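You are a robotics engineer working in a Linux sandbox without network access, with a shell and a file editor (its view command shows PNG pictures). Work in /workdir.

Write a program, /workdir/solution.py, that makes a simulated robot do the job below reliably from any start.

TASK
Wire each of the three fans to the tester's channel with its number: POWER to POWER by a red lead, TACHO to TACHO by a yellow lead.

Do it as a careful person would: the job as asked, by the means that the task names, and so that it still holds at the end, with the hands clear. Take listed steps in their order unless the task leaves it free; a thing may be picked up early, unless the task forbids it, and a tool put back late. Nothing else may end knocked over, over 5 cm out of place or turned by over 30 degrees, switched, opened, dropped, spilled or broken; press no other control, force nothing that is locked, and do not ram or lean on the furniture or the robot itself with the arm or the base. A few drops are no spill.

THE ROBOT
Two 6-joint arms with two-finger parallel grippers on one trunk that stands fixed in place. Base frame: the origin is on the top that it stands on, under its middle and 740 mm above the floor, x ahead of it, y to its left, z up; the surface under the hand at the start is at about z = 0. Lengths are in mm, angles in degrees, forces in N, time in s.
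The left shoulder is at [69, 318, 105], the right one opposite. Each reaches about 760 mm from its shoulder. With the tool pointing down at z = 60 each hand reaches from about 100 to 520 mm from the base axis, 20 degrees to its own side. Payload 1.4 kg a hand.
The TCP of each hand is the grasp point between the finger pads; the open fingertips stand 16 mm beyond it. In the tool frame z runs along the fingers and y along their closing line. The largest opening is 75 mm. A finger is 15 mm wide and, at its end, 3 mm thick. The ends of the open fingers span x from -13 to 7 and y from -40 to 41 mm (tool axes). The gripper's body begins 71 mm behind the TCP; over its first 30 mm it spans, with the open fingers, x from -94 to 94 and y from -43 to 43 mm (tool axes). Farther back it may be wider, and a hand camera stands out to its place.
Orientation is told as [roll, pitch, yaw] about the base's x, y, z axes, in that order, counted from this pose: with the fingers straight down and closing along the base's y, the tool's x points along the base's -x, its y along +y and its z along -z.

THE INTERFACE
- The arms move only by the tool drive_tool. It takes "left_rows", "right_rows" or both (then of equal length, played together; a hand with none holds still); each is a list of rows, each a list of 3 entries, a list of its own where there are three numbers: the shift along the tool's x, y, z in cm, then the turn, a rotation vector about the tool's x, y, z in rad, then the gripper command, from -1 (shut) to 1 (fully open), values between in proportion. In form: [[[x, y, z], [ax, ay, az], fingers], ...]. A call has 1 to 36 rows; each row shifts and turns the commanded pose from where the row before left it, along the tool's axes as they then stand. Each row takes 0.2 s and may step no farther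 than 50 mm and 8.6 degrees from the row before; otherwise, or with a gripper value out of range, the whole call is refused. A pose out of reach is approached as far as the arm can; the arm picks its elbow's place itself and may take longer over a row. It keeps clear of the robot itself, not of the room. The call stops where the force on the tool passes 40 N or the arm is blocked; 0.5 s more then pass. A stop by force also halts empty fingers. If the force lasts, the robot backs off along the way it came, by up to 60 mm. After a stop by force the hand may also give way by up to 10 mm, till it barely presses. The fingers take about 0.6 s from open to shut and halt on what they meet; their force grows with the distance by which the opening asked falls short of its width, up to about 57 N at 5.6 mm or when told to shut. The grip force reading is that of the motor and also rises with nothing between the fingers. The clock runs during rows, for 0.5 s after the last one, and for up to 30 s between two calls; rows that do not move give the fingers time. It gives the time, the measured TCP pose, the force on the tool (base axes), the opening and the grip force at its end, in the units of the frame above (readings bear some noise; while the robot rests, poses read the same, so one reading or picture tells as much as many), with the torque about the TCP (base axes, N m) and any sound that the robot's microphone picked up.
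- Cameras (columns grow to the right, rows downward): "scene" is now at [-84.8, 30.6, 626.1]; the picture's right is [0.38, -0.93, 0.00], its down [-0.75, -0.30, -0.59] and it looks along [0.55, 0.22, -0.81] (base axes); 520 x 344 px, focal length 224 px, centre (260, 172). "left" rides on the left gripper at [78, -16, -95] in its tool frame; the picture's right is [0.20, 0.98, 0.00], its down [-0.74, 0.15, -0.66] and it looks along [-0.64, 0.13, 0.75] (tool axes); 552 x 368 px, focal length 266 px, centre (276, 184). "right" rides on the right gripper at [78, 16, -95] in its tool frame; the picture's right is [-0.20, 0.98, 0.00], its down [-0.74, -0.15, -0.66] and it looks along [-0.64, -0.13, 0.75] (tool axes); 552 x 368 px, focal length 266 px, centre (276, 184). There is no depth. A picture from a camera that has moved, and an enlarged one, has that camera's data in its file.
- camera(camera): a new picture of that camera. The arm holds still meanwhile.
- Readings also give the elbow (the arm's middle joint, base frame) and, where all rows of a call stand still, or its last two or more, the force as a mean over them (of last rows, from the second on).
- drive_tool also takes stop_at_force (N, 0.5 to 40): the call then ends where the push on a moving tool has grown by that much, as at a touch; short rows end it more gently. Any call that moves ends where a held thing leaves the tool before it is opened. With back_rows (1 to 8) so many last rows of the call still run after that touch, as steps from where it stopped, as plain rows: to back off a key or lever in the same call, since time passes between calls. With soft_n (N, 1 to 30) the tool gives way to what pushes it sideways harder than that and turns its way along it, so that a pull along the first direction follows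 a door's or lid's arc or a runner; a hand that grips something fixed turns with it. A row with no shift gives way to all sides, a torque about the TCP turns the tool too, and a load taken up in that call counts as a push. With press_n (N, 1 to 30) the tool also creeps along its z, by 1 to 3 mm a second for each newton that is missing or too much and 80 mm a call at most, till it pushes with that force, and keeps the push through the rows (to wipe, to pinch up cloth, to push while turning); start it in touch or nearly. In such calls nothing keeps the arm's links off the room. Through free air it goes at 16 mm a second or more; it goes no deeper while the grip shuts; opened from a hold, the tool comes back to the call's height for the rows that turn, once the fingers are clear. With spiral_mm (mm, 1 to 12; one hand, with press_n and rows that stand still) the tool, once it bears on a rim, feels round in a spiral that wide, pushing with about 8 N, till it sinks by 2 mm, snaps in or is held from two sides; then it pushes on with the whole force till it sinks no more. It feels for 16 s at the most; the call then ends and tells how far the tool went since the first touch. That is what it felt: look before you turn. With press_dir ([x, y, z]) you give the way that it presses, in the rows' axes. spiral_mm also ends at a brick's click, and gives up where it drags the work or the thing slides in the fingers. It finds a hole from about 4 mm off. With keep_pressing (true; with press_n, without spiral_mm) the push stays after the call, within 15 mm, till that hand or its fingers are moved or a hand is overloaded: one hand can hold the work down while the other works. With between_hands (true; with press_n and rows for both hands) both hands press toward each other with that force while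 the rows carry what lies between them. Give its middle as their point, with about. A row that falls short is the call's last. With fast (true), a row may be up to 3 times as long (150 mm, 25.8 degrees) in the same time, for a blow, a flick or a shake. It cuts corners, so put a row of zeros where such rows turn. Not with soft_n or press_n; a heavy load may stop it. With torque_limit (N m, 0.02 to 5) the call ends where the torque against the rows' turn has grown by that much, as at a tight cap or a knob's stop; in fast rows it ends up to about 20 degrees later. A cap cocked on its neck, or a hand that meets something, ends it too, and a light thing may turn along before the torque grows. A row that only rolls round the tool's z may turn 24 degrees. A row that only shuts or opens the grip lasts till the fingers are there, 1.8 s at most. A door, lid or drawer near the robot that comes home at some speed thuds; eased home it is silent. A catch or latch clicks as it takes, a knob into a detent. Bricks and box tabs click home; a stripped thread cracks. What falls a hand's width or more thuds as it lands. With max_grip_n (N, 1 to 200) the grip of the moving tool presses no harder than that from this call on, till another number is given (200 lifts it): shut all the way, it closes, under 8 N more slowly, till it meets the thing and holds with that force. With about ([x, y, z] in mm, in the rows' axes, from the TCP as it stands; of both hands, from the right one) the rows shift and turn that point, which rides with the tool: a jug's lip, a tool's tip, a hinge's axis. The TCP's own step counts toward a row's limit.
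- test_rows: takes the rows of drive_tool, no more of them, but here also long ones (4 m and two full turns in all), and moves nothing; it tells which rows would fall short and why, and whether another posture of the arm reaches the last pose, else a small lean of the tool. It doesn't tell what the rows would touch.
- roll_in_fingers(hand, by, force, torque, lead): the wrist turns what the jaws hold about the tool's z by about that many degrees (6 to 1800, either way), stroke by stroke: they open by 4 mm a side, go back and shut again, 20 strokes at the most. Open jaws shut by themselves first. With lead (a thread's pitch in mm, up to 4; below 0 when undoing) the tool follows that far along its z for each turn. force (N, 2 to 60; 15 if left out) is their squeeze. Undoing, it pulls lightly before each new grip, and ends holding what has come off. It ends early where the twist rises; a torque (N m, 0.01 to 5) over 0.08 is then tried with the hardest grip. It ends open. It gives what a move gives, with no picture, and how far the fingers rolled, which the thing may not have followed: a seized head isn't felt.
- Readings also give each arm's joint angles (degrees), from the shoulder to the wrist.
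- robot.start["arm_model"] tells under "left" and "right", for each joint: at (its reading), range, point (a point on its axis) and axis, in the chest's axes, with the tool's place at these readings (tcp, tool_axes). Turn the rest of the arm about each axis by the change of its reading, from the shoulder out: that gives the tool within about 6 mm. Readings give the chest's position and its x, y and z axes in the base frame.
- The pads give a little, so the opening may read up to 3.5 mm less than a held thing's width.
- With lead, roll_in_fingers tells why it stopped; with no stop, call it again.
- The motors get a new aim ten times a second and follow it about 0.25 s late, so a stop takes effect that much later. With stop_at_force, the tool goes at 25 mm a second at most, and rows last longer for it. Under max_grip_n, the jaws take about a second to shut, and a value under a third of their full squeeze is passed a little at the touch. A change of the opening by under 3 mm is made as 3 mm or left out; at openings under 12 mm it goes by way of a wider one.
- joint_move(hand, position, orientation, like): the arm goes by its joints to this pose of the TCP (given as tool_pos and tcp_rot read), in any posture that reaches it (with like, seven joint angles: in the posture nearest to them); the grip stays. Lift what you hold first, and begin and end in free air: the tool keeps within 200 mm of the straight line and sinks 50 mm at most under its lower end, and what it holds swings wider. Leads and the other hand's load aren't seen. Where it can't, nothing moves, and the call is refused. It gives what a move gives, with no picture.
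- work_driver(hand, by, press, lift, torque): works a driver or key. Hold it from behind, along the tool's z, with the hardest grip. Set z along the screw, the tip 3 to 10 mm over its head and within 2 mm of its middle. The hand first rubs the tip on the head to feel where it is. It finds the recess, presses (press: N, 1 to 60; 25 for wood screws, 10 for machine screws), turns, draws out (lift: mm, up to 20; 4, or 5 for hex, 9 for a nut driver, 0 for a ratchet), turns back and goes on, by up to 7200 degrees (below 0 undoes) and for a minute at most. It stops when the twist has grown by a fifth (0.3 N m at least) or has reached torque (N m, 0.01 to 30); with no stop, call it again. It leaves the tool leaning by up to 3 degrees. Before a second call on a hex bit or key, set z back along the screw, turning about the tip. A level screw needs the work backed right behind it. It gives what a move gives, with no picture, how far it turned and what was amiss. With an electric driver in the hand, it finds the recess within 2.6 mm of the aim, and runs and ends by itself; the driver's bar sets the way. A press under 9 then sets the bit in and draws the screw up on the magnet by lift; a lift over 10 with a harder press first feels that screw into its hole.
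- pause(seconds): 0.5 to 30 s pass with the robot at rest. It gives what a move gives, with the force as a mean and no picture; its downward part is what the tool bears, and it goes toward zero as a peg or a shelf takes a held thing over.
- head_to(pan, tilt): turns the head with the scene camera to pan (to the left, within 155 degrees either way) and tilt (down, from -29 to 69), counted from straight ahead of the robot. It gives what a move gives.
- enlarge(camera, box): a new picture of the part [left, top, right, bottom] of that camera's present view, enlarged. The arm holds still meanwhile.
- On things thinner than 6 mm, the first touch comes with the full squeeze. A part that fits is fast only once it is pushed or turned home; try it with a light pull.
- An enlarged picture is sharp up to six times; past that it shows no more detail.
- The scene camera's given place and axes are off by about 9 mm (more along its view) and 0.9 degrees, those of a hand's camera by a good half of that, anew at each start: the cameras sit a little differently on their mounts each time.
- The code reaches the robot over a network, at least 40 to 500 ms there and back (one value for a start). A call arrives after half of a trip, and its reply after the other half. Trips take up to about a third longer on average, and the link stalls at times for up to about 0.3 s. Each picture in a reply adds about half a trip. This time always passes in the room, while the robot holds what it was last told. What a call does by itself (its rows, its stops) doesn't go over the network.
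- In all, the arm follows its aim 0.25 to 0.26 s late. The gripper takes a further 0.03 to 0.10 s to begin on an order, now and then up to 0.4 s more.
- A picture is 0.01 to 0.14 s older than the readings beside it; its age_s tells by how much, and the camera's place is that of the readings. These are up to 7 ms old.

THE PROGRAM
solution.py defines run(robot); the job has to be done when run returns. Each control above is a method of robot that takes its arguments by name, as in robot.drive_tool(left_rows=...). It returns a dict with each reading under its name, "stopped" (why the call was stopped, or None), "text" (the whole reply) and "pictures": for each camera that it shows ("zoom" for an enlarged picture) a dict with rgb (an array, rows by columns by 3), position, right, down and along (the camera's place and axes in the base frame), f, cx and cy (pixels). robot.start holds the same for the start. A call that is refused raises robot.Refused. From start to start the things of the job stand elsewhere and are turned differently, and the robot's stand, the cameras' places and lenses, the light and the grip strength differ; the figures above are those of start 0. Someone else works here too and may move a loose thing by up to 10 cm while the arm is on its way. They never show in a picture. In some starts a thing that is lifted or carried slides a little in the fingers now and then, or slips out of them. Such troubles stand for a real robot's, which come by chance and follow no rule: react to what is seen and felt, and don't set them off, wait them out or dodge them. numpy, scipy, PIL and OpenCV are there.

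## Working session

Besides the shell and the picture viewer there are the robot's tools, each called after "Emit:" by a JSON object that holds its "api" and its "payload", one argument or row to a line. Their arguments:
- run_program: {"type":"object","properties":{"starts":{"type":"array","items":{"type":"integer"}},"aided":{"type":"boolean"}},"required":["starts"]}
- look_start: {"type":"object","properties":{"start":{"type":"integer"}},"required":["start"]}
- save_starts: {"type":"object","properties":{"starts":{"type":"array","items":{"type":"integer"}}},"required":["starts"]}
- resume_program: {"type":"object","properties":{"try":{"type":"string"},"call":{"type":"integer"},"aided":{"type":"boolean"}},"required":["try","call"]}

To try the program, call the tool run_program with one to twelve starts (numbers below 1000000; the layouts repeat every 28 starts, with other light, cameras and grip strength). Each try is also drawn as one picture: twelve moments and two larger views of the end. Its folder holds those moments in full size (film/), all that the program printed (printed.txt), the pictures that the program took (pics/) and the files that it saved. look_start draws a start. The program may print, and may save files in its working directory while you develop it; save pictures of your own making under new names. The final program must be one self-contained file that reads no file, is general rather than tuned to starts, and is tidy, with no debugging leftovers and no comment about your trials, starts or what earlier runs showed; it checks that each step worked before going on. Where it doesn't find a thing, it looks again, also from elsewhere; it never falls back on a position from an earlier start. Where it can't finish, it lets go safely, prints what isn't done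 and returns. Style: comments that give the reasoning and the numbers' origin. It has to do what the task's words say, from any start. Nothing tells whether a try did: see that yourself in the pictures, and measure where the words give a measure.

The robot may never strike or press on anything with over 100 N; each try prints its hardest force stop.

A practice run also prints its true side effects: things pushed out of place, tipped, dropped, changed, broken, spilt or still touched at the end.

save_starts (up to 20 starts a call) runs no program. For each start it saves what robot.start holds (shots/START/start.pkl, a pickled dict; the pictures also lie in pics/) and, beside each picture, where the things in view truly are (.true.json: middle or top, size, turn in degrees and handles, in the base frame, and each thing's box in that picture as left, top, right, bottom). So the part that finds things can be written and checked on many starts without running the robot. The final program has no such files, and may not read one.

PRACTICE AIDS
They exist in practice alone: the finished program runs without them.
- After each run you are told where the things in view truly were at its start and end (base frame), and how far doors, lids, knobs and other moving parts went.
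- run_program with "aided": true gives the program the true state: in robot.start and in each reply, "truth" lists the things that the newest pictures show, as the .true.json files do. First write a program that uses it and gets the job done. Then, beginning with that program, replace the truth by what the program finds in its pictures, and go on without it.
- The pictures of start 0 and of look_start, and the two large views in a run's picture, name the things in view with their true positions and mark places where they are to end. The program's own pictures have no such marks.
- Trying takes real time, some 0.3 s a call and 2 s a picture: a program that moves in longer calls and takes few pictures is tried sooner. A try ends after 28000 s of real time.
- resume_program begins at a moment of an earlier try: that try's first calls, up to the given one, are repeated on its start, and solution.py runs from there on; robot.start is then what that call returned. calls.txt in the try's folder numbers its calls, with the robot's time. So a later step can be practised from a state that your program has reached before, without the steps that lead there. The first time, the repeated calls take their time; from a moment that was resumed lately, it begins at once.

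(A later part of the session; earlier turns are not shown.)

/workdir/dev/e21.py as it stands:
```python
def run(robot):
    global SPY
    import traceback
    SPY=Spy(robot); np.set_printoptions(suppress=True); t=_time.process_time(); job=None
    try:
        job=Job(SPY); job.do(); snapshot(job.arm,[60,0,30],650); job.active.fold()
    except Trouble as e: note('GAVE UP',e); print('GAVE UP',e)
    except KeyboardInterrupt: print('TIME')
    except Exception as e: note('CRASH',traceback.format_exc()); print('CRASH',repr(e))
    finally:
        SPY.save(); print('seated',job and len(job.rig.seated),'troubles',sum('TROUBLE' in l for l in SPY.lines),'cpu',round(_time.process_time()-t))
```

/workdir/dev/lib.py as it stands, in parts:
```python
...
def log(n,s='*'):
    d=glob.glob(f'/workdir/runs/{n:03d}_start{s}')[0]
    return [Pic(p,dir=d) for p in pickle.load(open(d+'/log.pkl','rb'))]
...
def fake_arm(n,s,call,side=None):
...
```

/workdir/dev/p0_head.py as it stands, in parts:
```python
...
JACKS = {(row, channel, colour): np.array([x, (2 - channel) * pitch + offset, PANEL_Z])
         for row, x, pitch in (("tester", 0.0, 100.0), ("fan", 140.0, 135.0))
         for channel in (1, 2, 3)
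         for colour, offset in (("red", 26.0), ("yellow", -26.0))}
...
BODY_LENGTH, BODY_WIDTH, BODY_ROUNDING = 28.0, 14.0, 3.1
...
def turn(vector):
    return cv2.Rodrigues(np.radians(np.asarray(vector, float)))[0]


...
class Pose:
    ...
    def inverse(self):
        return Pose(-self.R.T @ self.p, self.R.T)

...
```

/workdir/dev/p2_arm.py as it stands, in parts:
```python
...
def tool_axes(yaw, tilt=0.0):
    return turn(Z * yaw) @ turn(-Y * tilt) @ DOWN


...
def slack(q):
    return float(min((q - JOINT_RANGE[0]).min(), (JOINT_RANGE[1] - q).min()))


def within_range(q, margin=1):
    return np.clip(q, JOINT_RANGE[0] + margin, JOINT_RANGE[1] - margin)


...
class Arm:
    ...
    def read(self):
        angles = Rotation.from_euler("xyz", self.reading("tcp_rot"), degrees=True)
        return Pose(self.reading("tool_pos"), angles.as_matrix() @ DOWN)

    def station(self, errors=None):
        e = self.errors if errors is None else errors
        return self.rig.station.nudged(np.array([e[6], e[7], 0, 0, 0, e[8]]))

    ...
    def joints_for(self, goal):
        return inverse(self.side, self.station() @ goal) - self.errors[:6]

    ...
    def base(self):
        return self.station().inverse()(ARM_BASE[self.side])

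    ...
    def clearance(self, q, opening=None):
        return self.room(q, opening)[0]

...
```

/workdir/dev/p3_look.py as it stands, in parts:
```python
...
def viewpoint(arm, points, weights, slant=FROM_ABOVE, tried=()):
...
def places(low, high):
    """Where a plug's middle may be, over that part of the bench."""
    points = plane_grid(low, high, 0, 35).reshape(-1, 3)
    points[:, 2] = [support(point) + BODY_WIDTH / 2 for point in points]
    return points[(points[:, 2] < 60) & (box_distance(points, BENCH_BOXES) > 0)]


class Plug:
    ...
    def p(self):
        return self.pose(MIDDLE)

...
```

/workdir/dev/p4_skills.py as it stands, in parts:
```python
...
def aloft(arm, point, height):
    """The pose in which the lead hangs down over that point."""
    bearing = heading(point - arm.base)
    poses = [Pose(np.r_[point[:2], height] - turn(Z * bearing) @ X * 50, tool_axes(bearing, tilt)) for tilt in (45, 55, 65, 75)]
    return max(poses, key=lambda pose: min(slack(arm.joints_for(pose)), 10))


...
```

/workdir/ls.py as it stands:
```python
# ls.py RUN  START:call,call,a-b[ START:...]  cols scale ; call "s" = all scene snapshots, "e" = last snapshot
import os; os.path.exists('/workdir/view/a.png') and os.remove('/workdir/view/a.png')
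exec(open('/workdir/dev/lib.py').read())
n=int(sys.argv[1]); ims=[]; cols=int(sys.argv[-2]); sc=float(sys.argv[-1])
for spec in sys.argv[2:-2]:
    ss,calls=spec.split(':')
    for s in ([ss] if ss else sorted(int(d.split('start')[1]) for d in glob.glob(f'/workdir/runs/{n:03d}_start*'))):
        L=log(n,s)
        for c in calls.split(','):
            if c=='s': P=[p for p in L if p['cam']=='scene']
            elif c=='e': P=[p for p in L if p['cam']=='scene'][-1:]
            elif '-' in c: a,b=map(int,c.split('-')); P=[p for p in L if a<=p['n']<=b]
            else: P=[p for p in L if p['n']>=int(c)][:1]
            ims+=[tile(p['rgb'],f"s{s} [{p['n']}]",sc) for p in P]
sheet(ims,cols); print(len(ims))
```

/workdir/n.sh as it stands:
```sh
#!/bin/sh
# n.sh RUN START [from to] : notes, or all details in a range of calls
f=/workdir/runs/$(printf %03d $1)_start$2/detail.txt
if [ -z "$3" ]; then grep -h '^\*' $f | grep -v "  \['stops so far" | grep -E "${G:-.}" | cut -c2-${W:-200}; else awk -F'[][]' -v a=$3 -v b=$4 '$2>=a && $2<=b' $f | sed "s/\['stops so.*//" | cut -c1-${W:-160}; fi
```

```bash
cd /workdir; ./n.sh 28 2 501 512; ./n.sh 28 8 200 206;  ./n.sh 28 9 210 216; ./n.sh 28 9 252 258; echo; ./n.sh 28 24 152 159; ./n.sh 28 6 298 304; ./n.sh 28 9 551 556; echo; ./n.sh 28 17 243 259; ./n.sh 28 17 678 692
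```

```text
[501] drive r t921.5 [ 286. -347.   43.] yaw 121 tilt -20 F[0.1, 0.3, -1.7] w2.8   
*[501] cord [ 292. -349.    2.] yaw 120 tilt/lean [-20. -10.] 2.8
*[501] draw out to [ -52. -322.    7.] -140 7
[502] drive r t929.3 [ 217. -360.  323.] yaw 39 tilt 46 F[6.1, 2.1, 6.9] w2.8   
[503] drive r t932.7 [ 193. -361.  365.] yaw 19 tilt 54 F[0.5, 0.3, 0.3] w2.8   
[504] drive r t939.9 [-130. -399.  371.] yaw 50 tilt 55 F[-0.3, -0.3, 0.8] w2.8   
[505] drive r t945.1 [-117. -385.  220.] yaw 49 tilt 44 F[0.4, -0.4, 1.2] w2.8   
[506] drive r t953.6 [ -58. -319.  444.] yaw 49 tilt 61 F[2.4, -2.7, -5.7] w2.8   
[507] drive r t961.4 [  29. -225.   48.] yaw 48 tilt 0 F[-0.7, -0.6, 0.2] w2.8   
[508] drive r t963.0 [  28. -224.   47.] yaw 48 tilt 0 F[-1.6, -0.6, 0.7] w2.8   
[509] drive r t964.0 [  28. -224.   46.] yaw 49 tilt -0 F[-0.4, -0.8, 0.4] w29.8   
[510] drive r t966.0 [  30. -224.  100.] yaw 49 tilt -0 F[0.3, -0.6, -0.6] w29.8   
[511] drive r t970.1 [-124. -405.  192.] yaw 49 tilt 16 F[-0.5, 1.6, 1.5] w29.8   
[512] drive r t974.9 [-107. -563.  189.] yaw -29 tilt 16 F[0.1, 1.4, -1.6] w29.8   
*[512] TROUBLE no clear way for the arm
[200] drive r t390.7 [190. 303.  22.] yaw 118 tilt -27 F[0.3, 0.1, 1.9] w30.0   
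[200] descended [-1.4 -1.4 -5.6 -0.4  0.8 -0.2]
[201] drive r t392.7 [190. 302.  22.] yaw 119 tilt -27 F[-0.3, 1.5, 3.2] w13.4 {'max_grip_n': 20}  
[202] drive r t394.3 [189. 301.  26.] yaw 119 tilt -27 F[0.5, 0.0, -0.5] w13.4   
[203] drive r t396.1 [190. 301.  56.] yaw 119 tilt -27 F[-0.6, 0.1, -0.4] w13.4   
[204] hold [14.4 -0.4 20.1] 63 0.98
*[204] draw out to [-52. 322.   7.] 140 99
[205] drive r t404.1 [168. 286. 298.] yaw 43 tilt 40 F[-2.2, -3.9, -7.2] w13.4   
[206] drive r t408.1 [146. 284. 362.] yaw 21 tilt 54 F[-0.2, -0.5, -1.7] w13.4   
*[206] TROUBLE no clear way for the arm
[210] drive r t405.5 [-17.  74.  87.] yaw 0 tilt 28 F[0.5, -1.0, 0.1] w12.9   
[211] orient 405
[212] drive r t416.0 [-18.  73.  71.] yaw -0 tilt 29 F[-2.4, -1.4, -1.7] w12.9 {'press_n': 25, 'spiral_mm': 4} stopped in row 10 (right hand): it sank and bears
[213] orient 354
*[213] insert ('tester', 1, 'yellow') yaw 0 tip [0.5 0.3 2.1] 0.1 405 -> [  1.1  -0.  -13.7] True
[214] drive r t417.3 [-18.  72.  70.] yaw -0 tilt 29 F[0.0, -0.3, 0.7] w25.8   
[215] drive r t420.7 [-63.  72. 135.] yaw -0 tilt 29 F[0.5, 1.3, -0.9] w25.8   
*[216] TROUBLE no clear way for the arm
[252] drive l t481.6 [319. 254.  44.] yaw -54 tilt -1 F[-0.1, -0.1, -0.1] w2.4   
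*[252] cord [319. 254.   2.] yaw -54 tilt/lean [-0.  0.] 2.4
*[252] draw out to [ 15. 378.   7.] 120 0
[253] drive l t488.7 [232. 328. 368.] yaw -79 tilt 54 F[0.1, -0.9, 0.1] w2.4   
[254] drive l t494.9 [ 26. 456. 369.] yaw -145 tilt 55 F[1.0, -0.6, 0.1] w2.4   
[255] drive l t500.1 [ 35. 444. 219.] yaw -140 tilt 44 F[-1.1, -0.4, 0.7] w2.4   
*[255] TROUBLE no clear way for the arm
[257] drive l t502.6 [ 37. 443. 247.] yaw -141 tilt 44 F[-1.2, 0.6, -1.7] w2.4   
*[258] drive l t503.7 [ 36. 443. 247.] yaw -141 tilt 44 F[0.2, 1.3, -0.8] w29.4   ['heard=thud']

[152] drive l t304.5 [127. 104.  93.] yaw 20 tilt 17 F[-1.7, 0.1, -0.7] w13.1   
[153] orient 144
[154] drive l t322.7 [127. 105.  78.] yaw 19 tilt 18 F[-4.4, 0.5, 11.1] w13.1 {'press_n': 25, 'spiral_mm': 4}  ['the left tool went since the first touch=[-0.1,
[155] orient 134
*[155] insert ('fan', 1, 'yellow') yaw 20 tip [ 0.6 -0.1  1.9] 0.1 144 -> [  2.1   0.8 -11.3] False
[156] drive l t329.2 [130. 107.  69.] yaw 19 tilt 18 F[-7.9, -1.5, 27.3] w13.1 {'press_n': 25}  ['heard=snap']
[157] orient 123
*[157] rocked True
*[158] drive l t330.3 [132. 106.  69.] yaw 19 tilt 20 F[2.6, 0.1, 4.9] w25.9  stopped in row 1 (left hand): the force on the tool passed its limit at 40 N (the 
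[159] drive l t333.6 [ 93.  92. 131.] yaw 19 tilt 20 F[-0.2, 0.9, -1.8] w25.9   
[298] orient 225
[299] drive r t631.8 [-19. 126.  60.] yaw 1 tilt 46 F[-3.2, -1.2, 0.9] w12.9 {'press_n': 25, 'spiral_mm': 4} stopped in row 10 (right hand): it sank and bears a
[300] orient 86
*[300] insert ('tester', 1, 'red') yaw 0 tip [ 0.4 -0.5  2.2] 0.2 225 -> [ 0.9  0.3 -7.5] False
[301] drive r t639.2 [-18. 126.  57.] yaw 2 tilt 44 F[-18.8, -7.2, 27.7] w12.9 {'press_n': 25}  ['heard=snap']
[302] orient 83
*[302] rocked True
*[303] drive r t640.9 [-14. 120.  64.] yaw 3 tilt 44 F[-1.3, -1.8, 1.1] w25.9  stopped in row 1 (right hand): the force on the tool passed its limit at 46 N (th
[304] drive r t644.6 [-58. 120. 130.] yaw 3 tilt 43 F[1.0, 0.1, -1.3] w25.9   
[551] drive r t1097.7 [-12. -25.  73.] yaw 1 tilt 19 F[0.6, -0.3, -1.6] w12.9 {'press_n': 25, 'spiral_mm': 4} stopped in row 10 (right hand): it sank and bears 
[552] orient 326
*[552] insert ('tester', 2, 'yellow') yaw 0 tip [-0.6 -0.5  2.5] 0.3 368 -> [  1.5   0.  -11.3] False
[553] drive r t1104.5 [-11. -25.  63.] yaw -0 tilt 19 F[-5.9, -4.6, 28.0] w13.2 {'press_n': 25}  ['heard=snap']
[554] orient 341
*[554] rocked True
[555] drive r t1106.2 [-10. -25.  71.] yaw -0 tilt 20 F[-0.4, -0.6, 0.5] w26.1   
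*[556] drive r t1107.1 [-11. -25.  69.] yaw -1 tilt 20 F[0.4, -1.3, 1.0] w26.1  stopped in row 2 (right hand): the force on the tool passed its limit at 40 N (t
*[556] TROUBLE the arm was stopped

[243] drive r t466.1 [ 16. 298.  52.] yaw -43 tilt -18 F[-0.1, 0.0, -1.1] w13.4   
[244] hold [15.3 -0.3 16. ] 73 0.87
*[244] draw out to [-52. 322.   7.] 140 80
[245] drive r t474.0 [-21. 275. 358.] yaw 26 tilt 52 F[0.8, 0.8, 0.5] w13.4   
[246] drive r t476.0 [-25. 272. 365.] yaw 28 tilt 54 F[0.8, -0.5, -0.7] w13.4   
[247] drive r t479.2 [-121.  318.  368.] yaw 54 tilt 55 F[0.6, -0.3, 0.5] w13.4   
[248] drive r t484.3 [-113.  308.  219.] yaw 50 tilt 45 F[-1.4, 0.4, 0.7] w13.4   
[249] hold [15.2 -0.1 16. ] 73 0.98
[250] drive r t490.5 [ 45. 140.  85.] yaw -0 tilt 37 F[-0.9, 1.2, 0.9] w13.4   
[251] orient 289
[252] drive r t493.1 [ 42. 141.  53.] yaw 0 tilt 37 F[1.2, 0.1, 0.7] w13.4   
[253] drive r t494.3 [ 42. 140.  52.] yaw 0 tilt 37 F[0.2, -0.8, 1.7] w13.7 {'max_grip_n': 2}  
[254] drive r t496.5 [ 37. 140.  59.] yaw 0 tilt 37 F[1.3, 2.3, -1.6] w13.7   
[255] drive r t498.3 [ 35. 140.  62.] yaw 0 tilt 35 F[1.2, 1.5, -0.7] w13.7   
[256] drive r t501.0 [ 40. 140.  56.] yaw -0 tilt 17 F[1.2, 2.0, 0.8] w13.7   
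[257] drive r t503.0 [ 37. 140.  57.] yaw -0 tilt 17 F[2.4, 4.2, 1.3] w14.0   
[258] drive r t504.8 [ 33. 140.  58.] yaw 0 tilt 16 F[4.1, 3.2, 1.6] w13.7   
*[259] drive r t508.1 [ 39. 135.  41.] yaw 0 tilt -5 F[-0.6, -0.2, -0.5] w0.0  stopped in row 12 (right hand): the held thing left the tool; the commanded pose 
*[259] TROUBLE the arm was stopped
[678] drive r t1356.1 [  11. -260.   37.] yaw 9 tilt -10 F[3.3, -0.2, 0.1] w29.7   
[679] drive r t1358.0 [  11. -259.   19.] yaw 9 tilt -9 F[3.9, 0.3, 1.1] w29.7   
[679] descended [ 1.   0.9 -1.2  0.5  0.4 -0.1]
[680] drive r t1360.2 [  10. -258.   18.] yaw 9 tilt -10 F[-10.7, 0.6, 0.5] w13.4 {'max_grip_n': 20}  
[681] drive r t1361.8 [  12. -260.   32.] yaw 9 tilt -9 F[-2.9, -0.2, -1.1] w13.4   
[682] drive r t1363.5 [  12. -259.   62.] yaw 9 tilt -9 F[-3.3, 0.0, -0.8] w13.4   
[683] hold [16.1 -0.1 14.7] 81 0.98
[684] drive r t1368.8 [  52. -230.   79.] yaw 0 tilt 37 F[2.3, -1.0, 0.0] w13.4   
[685] drive r t1371.7 [  52. -141.   81.] yaw 0 tilt 38 F[1.8, -1.1, 1.3] w13.4   
[686] orient 106
[687] drive r t1374.0 [  45. -140.   55.] yaw -0 tilt 38 F[2.6, -0.5, 0.6] w13.4   
[688] drive r t1375.3 [  45. -140.   55.] yaw 0 tilt 38 F[0.4, 0.6, 0.0] w13.7 {'max_grip_n': 2}  
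[689] drive r t1377.7 [  39. -140.   59.] yaw 1 tilt 37 F[0.3, 2.4, -1.3] w13.7   
[690] drive r t1379.6 [  34. -142.   60.] yaw 1 tilt 36 F[0.9, 3.1, -0.4] w14.0   
[691] drive r t1382.4 [  34. -141.   58.] yaw -0 tilt 16 F[-0.3, 1.8, 0.5] w13.7   
*[692] drive r t1384.8 [  31. -146.   51.] yaw -1 tilt -8 F[-1.2, 0.6, 0.4] w0.0  stopped in row 9 (right hand): the held thing left the tool; the commanded pos
*[692] TROUBLE the arm was stopped
```

```bash
cd /workdir; ./n.sh 28 10 537 554 | grep -v proud | cut -c1-90; ./n.sh 28 14 607 640 | cut -c1-70 | paste - - ; python3 ls.py 28 10:540,543,545,549,551,553 14:625-640 5 0.6
```

```text
[538] drive l t1048.6 [-305. -179.  441.] yaw -108 tilt 58 F[-0.9, 0.9, -0.8] w74.3   
[539] drive l t1049.6 [-305. -179.  441.] yaw -108 tilt 58 F[0.1, -0.7, -0.2] w29.6   
[540] drive l t1058.3 [-49. -14. 294.] yaw 74 tilt -0 F[-0.5, -1.1, 1.2] w75.0   
[541] drive l t1060.9 [-46.   0. 257.] yaw 80 tilt -2 F[0.5, -0.8, 1.2] w75.0   
[542] orient 302
[545] drive l t1063.2 [-61.   5. 259.] yaw 80 tilt -2 F[1.3, -1.3, 1.3] w75.0   
[546] orient 308
[547] drive l t1065.0 [-63.   6. 257.] yaw 80 tilt -2 F[0.4, 0.3, 0.7] w75.0   
[548] orient 307
[549] drive l t1066.9 [-63.   6. 257.] yaw 80 tilt -2 F[0.1, 1.1, 1.2] w75.0   
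[550] orient 302
[551] drive l t1068.7 [-64.   4. 257.] yaw 80 tilt -2 F[0.5, 0.6, -0.2] w75.0   
[552] orient 296
[553] drive l t1070.6 [-63.   5. 256.] yaw 80 tilt -2 F[-0.1, -1.0, 1.6] w75.0   
[554] orient 298
*[554] inspect 6 f2r[-0.5] t2r[] f1y[] t1y[] f1r[] t1r[] f2y[-0.1] t2y[] f3r[] t3r[]
[607] drive r t1199.9 [ -18. -128.   80.] yaw 0 tilt 33 F[0.1, -0.9, -	[608] orient 228
[609] drive r t1201.4 [ -17. -126.   80.] yaw 0 tilt 33 F[0.6, -0.7, -	[610] orient 225
[611] drive r t1202.8 [ -18. -126.   79.] yaw 0 tilt 33 F[0.2, 1.1, 0.	[612] orient 222
[613] drive r t1204.3 [ -18. -126.   78.] yaw 0 tilt 33 F[-0.1, 1.2, 1	[614] drive r t1207.9 [ -19. -126.   62.] yaw 0 tilt 35 F[-0.7, 1.2, 0
[615] orient 165	*[615] insert ('tester', 3, 'yellow') yaw 0 tip [-0.2  0.5  2.3] 0.2 2
[616] drive r t1209.2 [ -19. -125.   62.] yaw -0 tilt 35 F[-2.2, 2.0, 	[617] drive r t1212.6 [ -64. -126.  127.] yaw -0 tilt 34 F[1.5, 0.4, -
[619] drive r t1218.2 [-71. -54. 222.] yaw 84 tilt 3 F[-0.3, -0.3, -1.	[620] orient 326
[621] proud ('fan', 2, 'red') 0.3 1.0	[622] proud ('fan', 2, 'yellow') 0.6 1.0
[623] proud ('tester', 2, 'yellow') 0.0 1.0	[624] proud ('tester', 3, 'red') 0.7 0.97
[625] drive r t1227.4 [-71.  67. 222.] yaw -65 tilt 17 F[0.6, 0.1, 1.2	[626] orient 312
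[627] proud ('tester', 2, 'red') -0.2 1.0	[628] proud ('fan', 1, 'yellow') 0.4 0.96
[629] proud ('tester', 1, 'yellow') 1.0 0.99	[630] drive r t1235.8 [-51. -83. 227.] yaw 69 tilt 14 F[-0.1, 1.3, -1.
[631] orient 393	[632] proud ('fan', 3, 'red') 0.8 0.98
[633] proud ('fan', 3, 'yellow') 0.7 1.0	[634] drive r t1244.6 [-67.  86. 250.] yaw -80 tilt -3 F[-0.4, -0.4, -
[635] drive r t1245.6 [-67.  86. 250.] yaw -80 tilt -3 F[0.4, -0.4, 0.	[636] orient 401
[637] drive r t1247.4 [-67.  86. 250.] yaw -80 tilt -2 F[0.0, 1.1, 0.2	[638] orient 413
[639] drive r t1249.3 [-67.  86. 251.] yaw -80 tilt -2 F[0.2, 0.6, 1.5	[640] orient 414
*[640] inspect 6 f2r[0.3] t2r[-0.2] f1y[0.4] t1y[1.] f1r[] t1r[] f2y[0	
16
```

View /workdir/view/a.png

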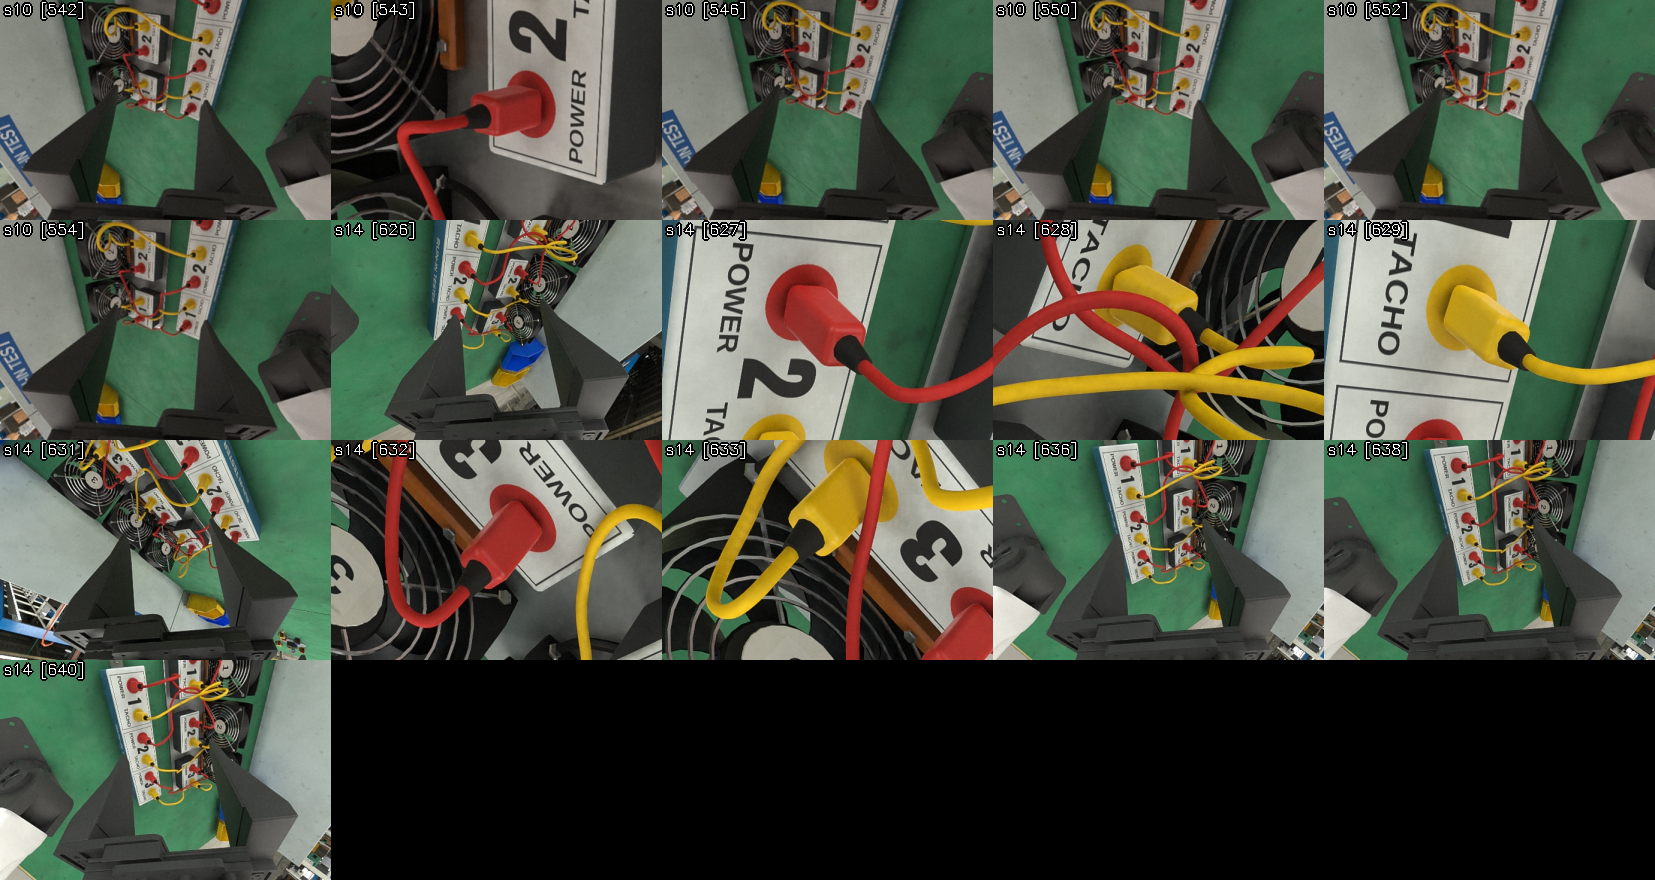

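```bash
cd /workdir; cat >> dev/lib.py <<'E'
def arm_at(n,s,call,side):
    "an Arm at any picture (also a scene snapshot)"
    L=log(n,s); prev=[p for p in L if p['n']<=call and 'station' in p and p['cam']==side][-1]
    a=fake_arm(n,s,prev['n'],side); p=next(p for p in L if p['n']>=call); a.rig.reply=p['r']; a.aim=a.read
    a.rig.seated=dict.fromkeys([q for q in L if q['n']<=call and 'seated' in q][-1]['seated'],0); a.opening=max(p['r'][side+'_width'],0)
    return a
E
cat > /tmp/t4.py <<'E'
exec(open('/workdir/dev/lib.py').read())
def show(a,goal,name):
    s,e=a.joints,within_range(a.joints_for(goal))
    print(name,'q',s.round(),'->',e.round(),'slack',round(slack(a.joints_for(goal))),'clear',[round(a.clearance(q)) for q in np.linspace(s,e,12)],'trunk',a.station().inverse()([0,0,0]).round(),'base',a.base.round())
a=arm_at(28,2,513,'left'); a.opening=75
pts=places((-220,-420),(420,420)); w=0.01+(np.linalg.norm(pts[:,:2]-[100,-260],axis=1)<330)*np.where(-pts[:,1]>60,1,.1)
show(a,viewpoint(a,pts,w)[0],'2')
a=arm_at(28,8,207,'right')
jack=('fan',1,'red'); side=1
beyond = lambda direction, distance: (JACKS[jack] + turn(Z * direction) @ X * distance) * [1, 1, 0] + Z * BODY_WIDTH / 2
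show(a,aloft(a,beyond(140,310),370),'8')
for jack in (('fan',2,'red'),('fan',1,'yellow'),('fan',1,'red')):
  for d in range(60,141,10):
    q=a.joints_for(aloft(a,beyond(d,300),230)); q2=a.joints_for(Pose(beyond(d,250)+3*Z,tool_axes(d+180,-15)))
    print(jack[1:],d,beyond(d,250).round(),'aloft',round(slack(q)),round(a.clearance(q)),'pick',round(slack(q2)),round(a.clearance(q2,30)),q2.round())
E
python3 /tmp/t4.py; G='survey|grasp|draw' ./n.sh 28 9 | sed -n 1,22p | cut -c1-170
```

```text
2 q [-106.  -35.  112.   84.    1.    1.] -> [ -32.   21.   65.   80.   21. -112.] slack 6 clear [69, 46, 22, 11, 9, 21, 2, 15, 79, 154, 153, 116] trunk [-280. -193.    0.] base [-218.  106.  105.]
8 q [65.  8. 52. 64.  0.  4.] -> [101. -29.  77.  75.   0.   5.] slack 13 clear [117, 96, 79, 60, 40, 23, 7, -1, 6, 19, 32, 49] trunk [-71. 401.   0.] base [-240.  146.  105.]
(2, 'red') 60 [265. 243.   7.] aloft 30 88 pick -11 -41 [ 48.  45.  72.  52. -12. 129.]
(2, 'red') 70 [226. 261.   7.] aloft 43 106 pick -2 -24 [ 50.  39.  81.  51. -13. 120.]
(2, 'red') 80 [183. 272.   7.] aloft 44 105 pick 7 -4 [ 51.  34.  90.  49. -14. 111.]
(2, 'red') 90 [140. 276.   7.] aloft 44 85 pick 16 -4 [ 52.  29.  98.  49. -15. 102.]
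(2, 'red') 100 [ 97. 272.   7.] aloft 42 64 pick 26 -4 [ 52.  24. 106.  49. -15.  92.]
(2, 'red') 110 [ 54. 261.   7.] aloft 37 53 pick 37 -4 [ 51.  19. 113.  49. -14.  81.]
(2, 'red') 120 [ 15. 243.   7.] aloft 31 61 pick 37 0 [ 49.  15. 119.  51. -13.  69.]
(2, 'red') 130 [-21. 218.   7.] aloft 22 74 pick 36 -6 [ 46.  11. 124.  52. -11.  55.]
(2, 'red') 140 [-52. 187.   7.] aloft 13 60 pick 34 -16 [ 42.   8. 128.  54.  -9.  41.]
(1, 'yellow') 60 [265. 326.   7.] aloft 18 144 pick -21 10 [ 58.  47.  68.  52. -11. 139.]
(1, 'yellow') 70 [226. 344.   7.] aloft 33 107 pick -13 26 [ 60.  42.  77.  50. -12. 131.]
(1, 'yellow') 80 [183. 355.   7.] aloft 43 68 pick -5 29 [ 62.  37.  85.  48. -13. 123.]
(1, 'yellow') 90 [140. 359.   7.] aloft 44 44 pick 4 29 [ 64.  32.  94.  47. -14. 114.]
(1, 'yellow') 100 [ 97. 355.   7.] aloft 44 21 pick 13 29 [ 65.  27. 101.  47. -14. 105.]
(1, 'yellow') 110 [ 54. 344.   7.] aloft 42 -2 pick 23 29 [ 65.  22. 109.  47. -15.  95.]
(1, 'yellow') 120 [ 15. 326.   7.] aloft 37 -10 pick 34 21 [ 65.  17. 115.  48. -14.  84.]
(1, 'yellow') 130 [-21. 301.   7.] aloft 31 28 pick 39 -1 [ 63.  12. 122.  49. -14.  72.]
(1, 'yellow') 140 [-52. 270.   7.] aloft 22 74 pick 37 16 [ 60.   8. 127.  51. -12.  59.]
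(1, 'red') 60 [265. 378.   7.] aloft 33 110 pick -27 29 [ 64.  50.  62.  54.  -9. 145.]
(1, 'red') 70 [226. 396.   7.] aloft 22 91 pick -19 29 [ 66.  45.  71.  51. -11. 137.]
(1, 'red') 80 [183. 407.   7.] aloft 36 55 pick -11 29 [ 68.  40.  79.  49. -12. 129.]
(1, 'red') 90 [140. 411.   7.] aloft 44 19 pick -3 29 [ 70.  35.  88.  48. -13. 121.]
(1, 'red') 100 [ 97. 407.   7.] aloft 44 -4 pick 6 29 [ 72.  30.  96.  47. -14. 112.]
(1, 'red') 110 [ 54. 396.   7.] aloft 43 -29 pick 15 29 [ 73.  25. 103.  47. -14. 103.]
(1, 'red') 120 [ 15. 378.   7.] aloft 41 -42 pick 25 27 [ 73.  21. 111.  47. -15.  93.]
(1, 'red') 130 [-21. 353.   7.] aloft 36 -10 pick 36 -26 [ 72.  16. 117.  48. -14.  82.]
(1, 'red') 140 [-52. 322.   7.] aloft 29 42 pick 39 -21 [ 70.  11. 123.  49. -13.  70.]
[25] survey 6 [y(109,311,9)@-65q100, r(341,201,9)@-68q100, r(14,250,8)@-109q100, r(-32,265,8)@-105q100, r(297,183,8)@-68q94, y(64,297,10)@-65q100]
[28] grasp r(11,252,9)@-108q97 yaw 73 tilt/lean [-19.   2.] cost 17
[37] draw out to [ 15. 243.   7.] 120 51
[78] survey 2 [r(297,182,7)@-67q86, r(341,200,8)@-68q89, r(71,219,9)@141q97, r(79,-249,9)@-122q90, y(116,311,9)@-68q95, y(80,306,8)@-94q94]
[80] grasp r(71,222,17)@145/s28r0q92 yaw -35 tilt/lean [-0.  0.] cost 16
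[124] grasp y(115,314,11)@-70q100 yaw 111 tilt/lean [-27.   1.] cost 15
[133] draw out to [-37. 286.   7.] 135 20
[174] survey 1 [r(342,202,6)@-65q73, y(-2,295,8)@124q98]
[176] grasp y(-6,298,9)@122q100 yaw -57 tilt/lean [-28.   2.] cost 16
[226] survey 1 [r(343,201,8)@-69q96]
[235] survey 1 [r(344,201,8)@-69q93]
[252] draw out to [ 15. 378.   7.] 120 0
[268] survey 2 [r(43,428,7)@-146q100]
[271] grasp r(42,431,15)@-146q99 yaw 46 tilt/lean [3. 8.] cost 47
[280] draw out to [-52. 322.   7.] 140 86
[308] survey 1 [r(-9,238,8)@-175q100]
[310] grasp r(-12,239,10)@-175q100 yaw 5 tilt/lean [-20.   0.] cost 17
[319] draw out to [-52. 322.   7.] 140 82
[380] survey 1 [r(-16,293,6)@148q95]
[382] grasp r(-19,292,11)@148q100 yaw -32 tilt/lean [-20.  -0.] cost 17
[426] survey 2 [r(36,-228,8)@58q100, r(79,-250,8)@59q100, y(-99,-285,9)@90q100, y(127,-222,9)@81q100, y(-54,-287,10)@87q100, y(175,-229,9)@79q98]
[428] grasp y(-104,-285,7)@91q100 yaw -90 tilt/lean [9. 2.] cost 45
```

```bash
cd /workdir/dev; wc -l p*.py spy.py e21.py; cat mk.sh; cat p0_head.py; cat p2_arm.py
```

```text
   73 p0_head.py
  407 p1_vision.py
  287 p2_arm.py
  138 p3_look.py
  384 p4_skills.py
  248 p5_job.py
   49 spy.py
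   11 e21.py
 1597 total
#!/bin/sh
cd /workdir/dev; cat p[0-9]_*.py spy.py $1 > ../solution.py
import itertools

import cv2
import numpy as np
from scipy.spatial.transform import Rotation

X, Y, Z = np.eye(3)

PANEL_Z, PLATE_Z = 45.0, 5.0
DISC_RADIUS = 12.55
JACKS = {(row, channel, colour): np.array([x, (2 - channel) * pitch + offset, PANEL_Z])
         for row, x, pitch in (("tester", 0.0, 100.0), ("fan", 140.0, 135.0))
         for channel in (1, 2, 3)
         for colour, offset in (("red", 26.0), ("yellow", -26.0))}
STATION_BOXES = np.array([[[-43, -155, 0], [27, 155, PANEL_Z]], [[97, -206, 0], [282, 206, PLATE_Z]],
                          [[222, -200, 0], [282, 200, 140]]]
                         + [[[103, y - 50, 0], [164, y + 50, PANEL_Z]] for y in (-135, 0, 135)], float)
BENCH_BOXES = np.array([[[545, -900, 0], [700, 900, 300]], [[345, -700, 0], [545, -345, 80]]], float)
BODY_LENGTH, BODY_WIDTH, BODY_ROUNDING = 28.0, 14.0, 3.1
MIDDLE = -Z * BODY_LENGTH / 2
RELIEF_LENGTH, RELIEF_RADII = 10.0, (4.4, 2.6)
CORD_RADIUS = 2.2
PIN = {"red": 10.0, "yellow": 14.0}
FINGERTIP = np.array([4.0, 0.0, 15.5])


def name_of(jack):
    row, channel, colour = jack
    return f"{'POWER' if colour == 'red' else 'TACHO'} of {'fan' if row == 'fan' else 'channel'} {channel}"


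def unit(v):
    v = np.asarray(v, float)
    return v / np.linalg.norm(v, axis=-1, keepdims=True)


def turn(vector):
    return cv2.Rodrigues(np.radians(np.asarray(vector, float)))[0]


def turn_of(matrix):
    return np.degrees(Rotation.from_matrix(matrix).as_rotvec())


def heading(v):
    return float(np.degrees(np.arctan2(v[1], v[0])))


def wrap(angle):
    return (angle + 180) % 360 - 180


class Pose:
    def __init__(self, p, R):
        self.p, self.R = np.array(p, float), R

    def __matmul__(self, other):
        return Pose(self.p + self.R @ other.p, self.R @ other.R)

    def __call__(self, points):
        return np.asarray(points, float) @ self.R.T + self.p

    def inverse(self):
        return Pose(-self.R.T @ self.p, self.R.T)

    def shifted(self, shift):
        return Pose(self.p + shift, self.R)

    def nudged(self, d):
        return Pose(self.p + d[:3], turn(d[3:]) @ self.R)

    def offset_to(self, other):
        return np.r_[other.p - self.p, turn_of(other.R @ self.R.T)]


DOWN = np.diag([-1.0, 1.0, -1.0])
ARM_BASE = {"left": np.array([60.0, 300.0, 105.0]), "right": np.array([60.0, -300.0, 105.0])}
SHOULDER, UPPER_ARM, FOREARM, FOREARM_BEND, WRIST = 20.0, 264.0, 252.2, 13.76, 74.0
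WRIST_TO_TCP = np.array([44.0, 0.0, 166.3])
JOINT_RANGE = np.array([[-140, -88, 32, -88, -88, -118], [140, 118, 175, 88, 88, 118]])
FULL_OPENING = 75.0
FOLDED = np.array([-35.0, 112.0, 84.0, 0.0, 0.0])


class Trouble(Exception):
    """A step didn't work out."""


def tool_axes(yaw, tilt=0.0):
    return turn(Z * yaw) @ turn(-Y * tilt) @ DOWN


def forward(side, q):
    swing = turn(Z * q[0])
    slopes = np.radians([q[1], q[1] + q[2] - FOREARM_BEND, q[1] + q[2] + q[3]])
    links = np.array([np.sin(slopes), 0 * slopes, np.cos(slopes)]).T * [[UPPER_ARM], [FOREARM], [WRIST]]
    joints = ARM_BASE[side] + (SHOULDER * X + np.cumsum(links, 0)) @ swing.T
    axes = swing @ turn(Y * (q[1] + q[2] + q[3])) @ turn(X * q[4]) @ turn(Z * q[5])
    return Pose(joints[-1] + axes @ WRIST_TO_TCP, axes), joints


def inverse(side, pose):
    wrist = pose(-WRIST_TO_TCP) - ARM_BASE[side]
    swing = heading(wrist)
    m = turn(-Z * swing) @ pose.R
    slope = (np.degrees(np.arctan2(m[0, 2], m[2, 2])) + 45) % 360 - 45
    r = np.hypot(*wrist[:2]) - SHOULDER - WRIST * np.sin(np.radians(slope))
    z = wrist[2] - WRIST * np.cos(np.radians(slope))
    cosine = np.clip((r * r + z * z - UPPER_ARM ** 2 - FOREARM ** 2) / (2 * UPPER_ARM * FOREARM), -1, 1)
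    bend = np.arccos(cosine)
    lift = np.degrees(np.arctan2(r, z) - np.arctan2(FOREARM * np.sin(bend), UPPER_ARM + FOREARM * cosine))
    elbow = np.degrees(bend) + FOREARM_BEND
    return np.array([swing, lift, elbow, slope - lift - elbow, np.degrees(np.arcsin(np.clip(-m[1, 2], -1, 1))),
                     np.degrees(np.arctan2(m[1, 0], m[1, 1]))])


def slack(q):
    return float(min((q - JOINT_RANGE[0]).min(), (JOINT_RANGE[1] - q).min()))


def within_range(q, margin=1):
    return np.clip(q, JOINT_RANGE[0] + margin, JOINT_RANGE[1] - margin)


def eased(steps):
    n = int(steps * np.pi / 2) + 1
    return (1 - np.cos(np.pi * np.arange(1, n + 1) / n)) / 2


def straight(start, goal, step=30.0):
    d = start.offset_to(goal)
    steps = max(np.linalg.norm(d[:3]) / step, np.linalg.norm(d[3:]) / min(7.0, step))
    return [start.nudged(d * share) for share in eased(steps)]


def box_distance(points, boxes):
    d = np.abs(points[:, None] - boxes.mean(1)) - np.ptp(boxes, axis=1) / 2
    return (np.linalg.norm(np.maximum(d, 0), axis=-1) + np.minimum(d.max(-1), 0)).min(1)


def picture_pose(picture):
    axes = np.array([picture["right"], picture["down"], picture["along"]], float).T
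    return Pose(picture["position"], Rotation.from_matrix(axes).as_matrix())


class Arm:
    def __init__(self, rig, side):
        self.rig, self.side = rig, side
        self.aim = self.read
        self.opening = FULL_OPENING
        self.held = None
        picture = rig.call("camera", camera=side)["pictures"][side]
        self.mount = self.read.inverse() @ picture_pose(picture)
        self.lens = View(picture, self.mount)
        self.errors = np.zeros(9)
        self.sightings = []

    def reading(self, name):
        return self.rig.reply[f"{self.side}_{name}"]

    @property
    def read(self):
        angles = Rotation.from_euler("xyz", self.reading("tcp_rot"), degrees=True)
        return Pose(self.reading("tool_pos"), angles.as_matrix() @ DOWN)

    def station(self, errors=None):
        e = self.errors if errors is None else errors
        return self.rig.station.nudged(np.array([e[6], e[7], 0, 0, 0, e[8]]))

    def place(self, q, errors=None):
        e = self.errors if errors is None else errors
        return self.station(e).inverse() @ forward(self.side, q + e[:6])[0]

    def joints_for(self, goal):
        return inverse(self.side, self.station() @ goal) - self.errors[:6]

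    @property
    def joints(self):
        return inverse(self.side, self.read)

    @property
    def here(self):
        return self.place(self.joints)

    @property
    def target(self):
        return self.place(inverse(self.side, self.aim))

    @property
    def base(self):
        return self.station().inverse()(ARM_BASE[self.side])

    def learn(self, seen):
        self.sightings = self.sightings[-15:] + [(self.joints, seen)]
        noise = np.tile([4.0] * 3 + [1.0] * 3, (len(self.sightings), 1))
        noise[-1] /= 30

        def misfit(e):
            return (np.array([pose.offset_to(self.place(q, e)) for q, pose in self.sightings]) / noise).ravel()

        for _ in range(2):
            self.errors = improve(misfit, self.errors, np.array([2.0] * 6 + [12, 12, 1.5]), 1.0, 1e3)

    def spheres(self, opening=None):
        w = (self.opening if opening is None else opening) / 2
        finger = [[5, w + 2, 14, 2], [-11, w + 2, 8, 2], [0, w + 5, -15, 7], [-22, w + 5, -15, 7],
                  [-3, w + 12, -42, 10], [-45, w + 12, -42, 10], [-8, 29, -72, 18], [-44, 29, -72, 18], [-80, 29, -72, 18]]
        camera = self.mount.p + [7, 0, -9]
        rest = [[-44, 0, -120, 35], [-44, 0, -166, 40], [*camera, 18], [45, camera[1], -112, 8]]
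        if self.held and opening is None:
            rest += [[*self.held([0, 0, z]), 7] for z in (-10, 7)]
        return np.vstack([finger, np.array(finger) * [1, -1, 1, 1], rest])

    def room(self, q, opening=None):
        """Clearance from the fixed things, and from the space that the wired leads take."""
        pose, joints = forward(self.side, q + self.errors[:6])
        spheres = self.spheres(opening)
        points = np.vstack([pose(spheres[:, :3]), joints, (joints[0] + joints[1]) / 2])
        radii = np.r_[spheres[:, 3], 45, 45, 45, 35]
        posts = np.linalg.norm(points[:-4, None, :2] - self.rig.posts[:, :2], axis=2) - self.rig.posts[:, 2]
        posts = np.maximum(posts, points[:-4, None, 2] - self.rig.posts[:, 3]).min(1) - radii[:-4]
        points = self.station().inverse()(points)
        boxes = box_distance(points, self.rig.obstacles) - radii
        tips = radii < 3
        solid = min((boxes + 6 * tips).min(), (points[:, 2] - radii)[radii > 7].min(), posts.min())
        return float(solid), float((box_distance(points, self.rig.cords) - radii).min())

    def clearance(self, q, opening=None):
        return self.room(q, opening)[0]

    def drive(self, poses, **options):
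        for first in range(0, len(poses), 36):
            part = [self.aim] + poses[first:first + 36]
            rows = [[(step.p / 10).tolist(), np.radians(turn_of(step.R)).tolist(), 2 * self.opening / FULL_OPENING - 1]
                    for step in (a.inverse() @ b for a, b in zip(part, part[1:]))]
            reply = self.rig.call("drive_tool", **{self.side + "_rows": rows}, **options)
            self.aim = part[-1]
            lag = np.linalg.norm(self.aim.offset_to(self.read) / ([25] * 3 + [7] * 3))
            if reply["stopped"] or ("out of reach" in reply["text"] and lag > 1):
                self.aim = self.read
                return False
        return True

    def through(self, postures, speed=1.0):
        poses, start = [], inverse(self.side, self.aim)
        for end in postures:
            coarse = [forward(self.side, start + (end - start) * s)[0] for s in np.linspace(0, 1, 11)]
            steps = np.reshape([a.offset_to(b) for a, b in zip(coarse, coarse[1:])], (-1, 2, 3))
            shares = eased(10 * (np.linalg.norm(steps, axis=2) / [35.0, 7.0]).max() / speed)
            poses += [forward(self.side, start + (end - start) * share)[0] for share in shares]
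            start = end
        if not self.drive(poses + poses[-1:] * 3):
            raise Trouble("the arm was stopped on its way")

    def go(self, *goals, step=20.0):
        poses, start = [], self.aim
        for goal in goals:
            poses += straight(start, forward(self.side, within_range(self.joints_for(goal)))[0], step)
            start = poses[-1]
        if not self.drive(poses + poses[-1:] * 2):
            raise Trouble("the arm was stopped")

    def correct(self, goal, step=6.0):
        self.go(self.target.nudged(self.here.offset_to(goal)), step=step)

    def travel(self, goal, speed=1.0):
        start, end = inverse(self.side, self.aim), within_range(self.joints_for(goal))
        needed = min(3.0, self.clearance(start) - 2, self.clearance(end) - 2)
        raised = lambda q, by: within_range(inverse(self.side, forward(self.side, q)[0].shifted(by * Z)), 4)
        lifts = (0, 30, 70, 120, 180, 250)
        best = (np.inf, None)
        for first, last in sorted(((a, b) for a in lifts for b in lifts), key=sum):
            cost = (first + last) * (4 if self.held else 0.4)
            if cost > best[0]:
                break
            way = [start] + [raised(start, first)] * (first > 0) + [raised(end, last)] * (last > 0) + [end]
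            for a, b in zip(way, way[1:]):
                degrees = np.abs((b - a) * [1, 1, 1, 0.5, 0.5, 0.3]).max()
                solid, cords = np.array([self.room(q) for q in np.linspace(a, b, int(degrees / 3) + 2)]).T
                cost += degrees * np.mean(np.maximum(20 - solid, 0) ** 2 / 4 + np.clip(10 - cords, 0, 30))
                cost += np.inf if solid.min() < needed else 0
            best = min(best, (cost, way), key=lambda c: c[0])
        if best[1] is None:
            raise Trouble("no clear way for the arm")
        self.through(best[1][1:], speed)

    def fold(self, offset=0.0):
        """Park: drawn in over the base, and square to the station, so that neither hand nor elbow is near it."""
        bearing = heading(self.rig.station([100, 0, 0]) - ARM_BASE[self.side])
        now = inverse(self.side, self.aim)
        swing = min((bearing - 90, bearing + 90), key=lambda a: abs(a - now[0]) + 1000 * (abs(a) > 125))
        self.travel(self.place(np.r_[now[0], FOLDED]))
        self.through([np.r_[np.clip(swing + offset, -130, 130), FOLDED]])

    def calibrate(self):
        for offset in (0, 25, -25, 50, -50):
            self.fold(offset)
            view = self.look(self.here(FINGERTIP), 150)
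            view.pose = self.mount
            error = mount_error(view, self.reading("width"))
            if error is not None:
                self.mount = self.lens.pose = self.mount.shifted(error)
                return error

    def grip(self, opening, force=None):
        self.opening = opening
        self.drive([self.aim], **({"max_grip_n": force} if force else {}))
        return self.reading("width")

    def look(self, point=None, span=None):
        here = self.here
        picture = self.rig.picture(self.side, self.lens, None if point is None else here.inverse()(point), span)
        return View(picture, here @ self.mount)

    def orient(self, search=30):
        view = self.look()
        rim_points = locate_camera(view, search)
        if rim_points >= 60:
            self.learn(view.pose @ self.mount.inverse())
        view.pose = self.here @ self.mount
        return view, rim_points


class Rig:
    def __init__(self, robot):
        self.robot, self.reply = robot, robot.start
        self.sounds, self.pops_explained = [], 0
        self.station = None
        self.seated = {}
        self.posts = np.array([[0, 0, 35, 700]] + [[*base[:2], 50, 150] for base in ARM_BASE.values()], float)
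        self.arms = {side: Arm(self, side) for side in ARM_BASE}

    def call(self, control, **arguments):
        try:
            reply = getattr(self.robot, control)(**arguments)
        except self.robot.Refused as refusal:
            raise Trouble(f"{control} was refused: {refusal}") from None
        if "left_tool_pos" in reply:
            self.reply = reply
        self.sounds += [word for word in ("snap", "pop") if word in str(reply.get("heard", ""))]
        return reply

    @property
    def obstacles(self):
        plugs = [[JACKS[jack] - [9, 9, 0], JACKS[jack] + [9, 9, 45]] for jack in self.seated]
        return np.vstack([STATION_BOXES, BENCH_BOXES, np.reshape(plugs, (-1, 2, 3))])

    @property
    def cords(self):
        arches = [np.sort([place - [20, 25 * np.sign(place[1]), 0], place + [90, 90 * np.sign(place[1]), 120]], 0)
                  for place in map(JACKS.get, self.seated)]
        return np.vstack([BENCH_BOXES, np.reshape(arches, (-1, 2, 3))])

    def picture(self, camera, lens, point, span):
        if point is None:
            return self.call("camera", camera=camera)["pictures"][camera]
        half = lens.size / 2 * np.clip(span * lens.scale(point) / lens.size[0], 1 / 6, 1)
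        middle = np.clip(lens.project(point), half, lens.size - half)
        box = np.r_[middle - half, middle + half].round().astype(int).tolist()
        return self.call("enlarge", camera=camera, box=box)["pictures"]["zoom"]
```

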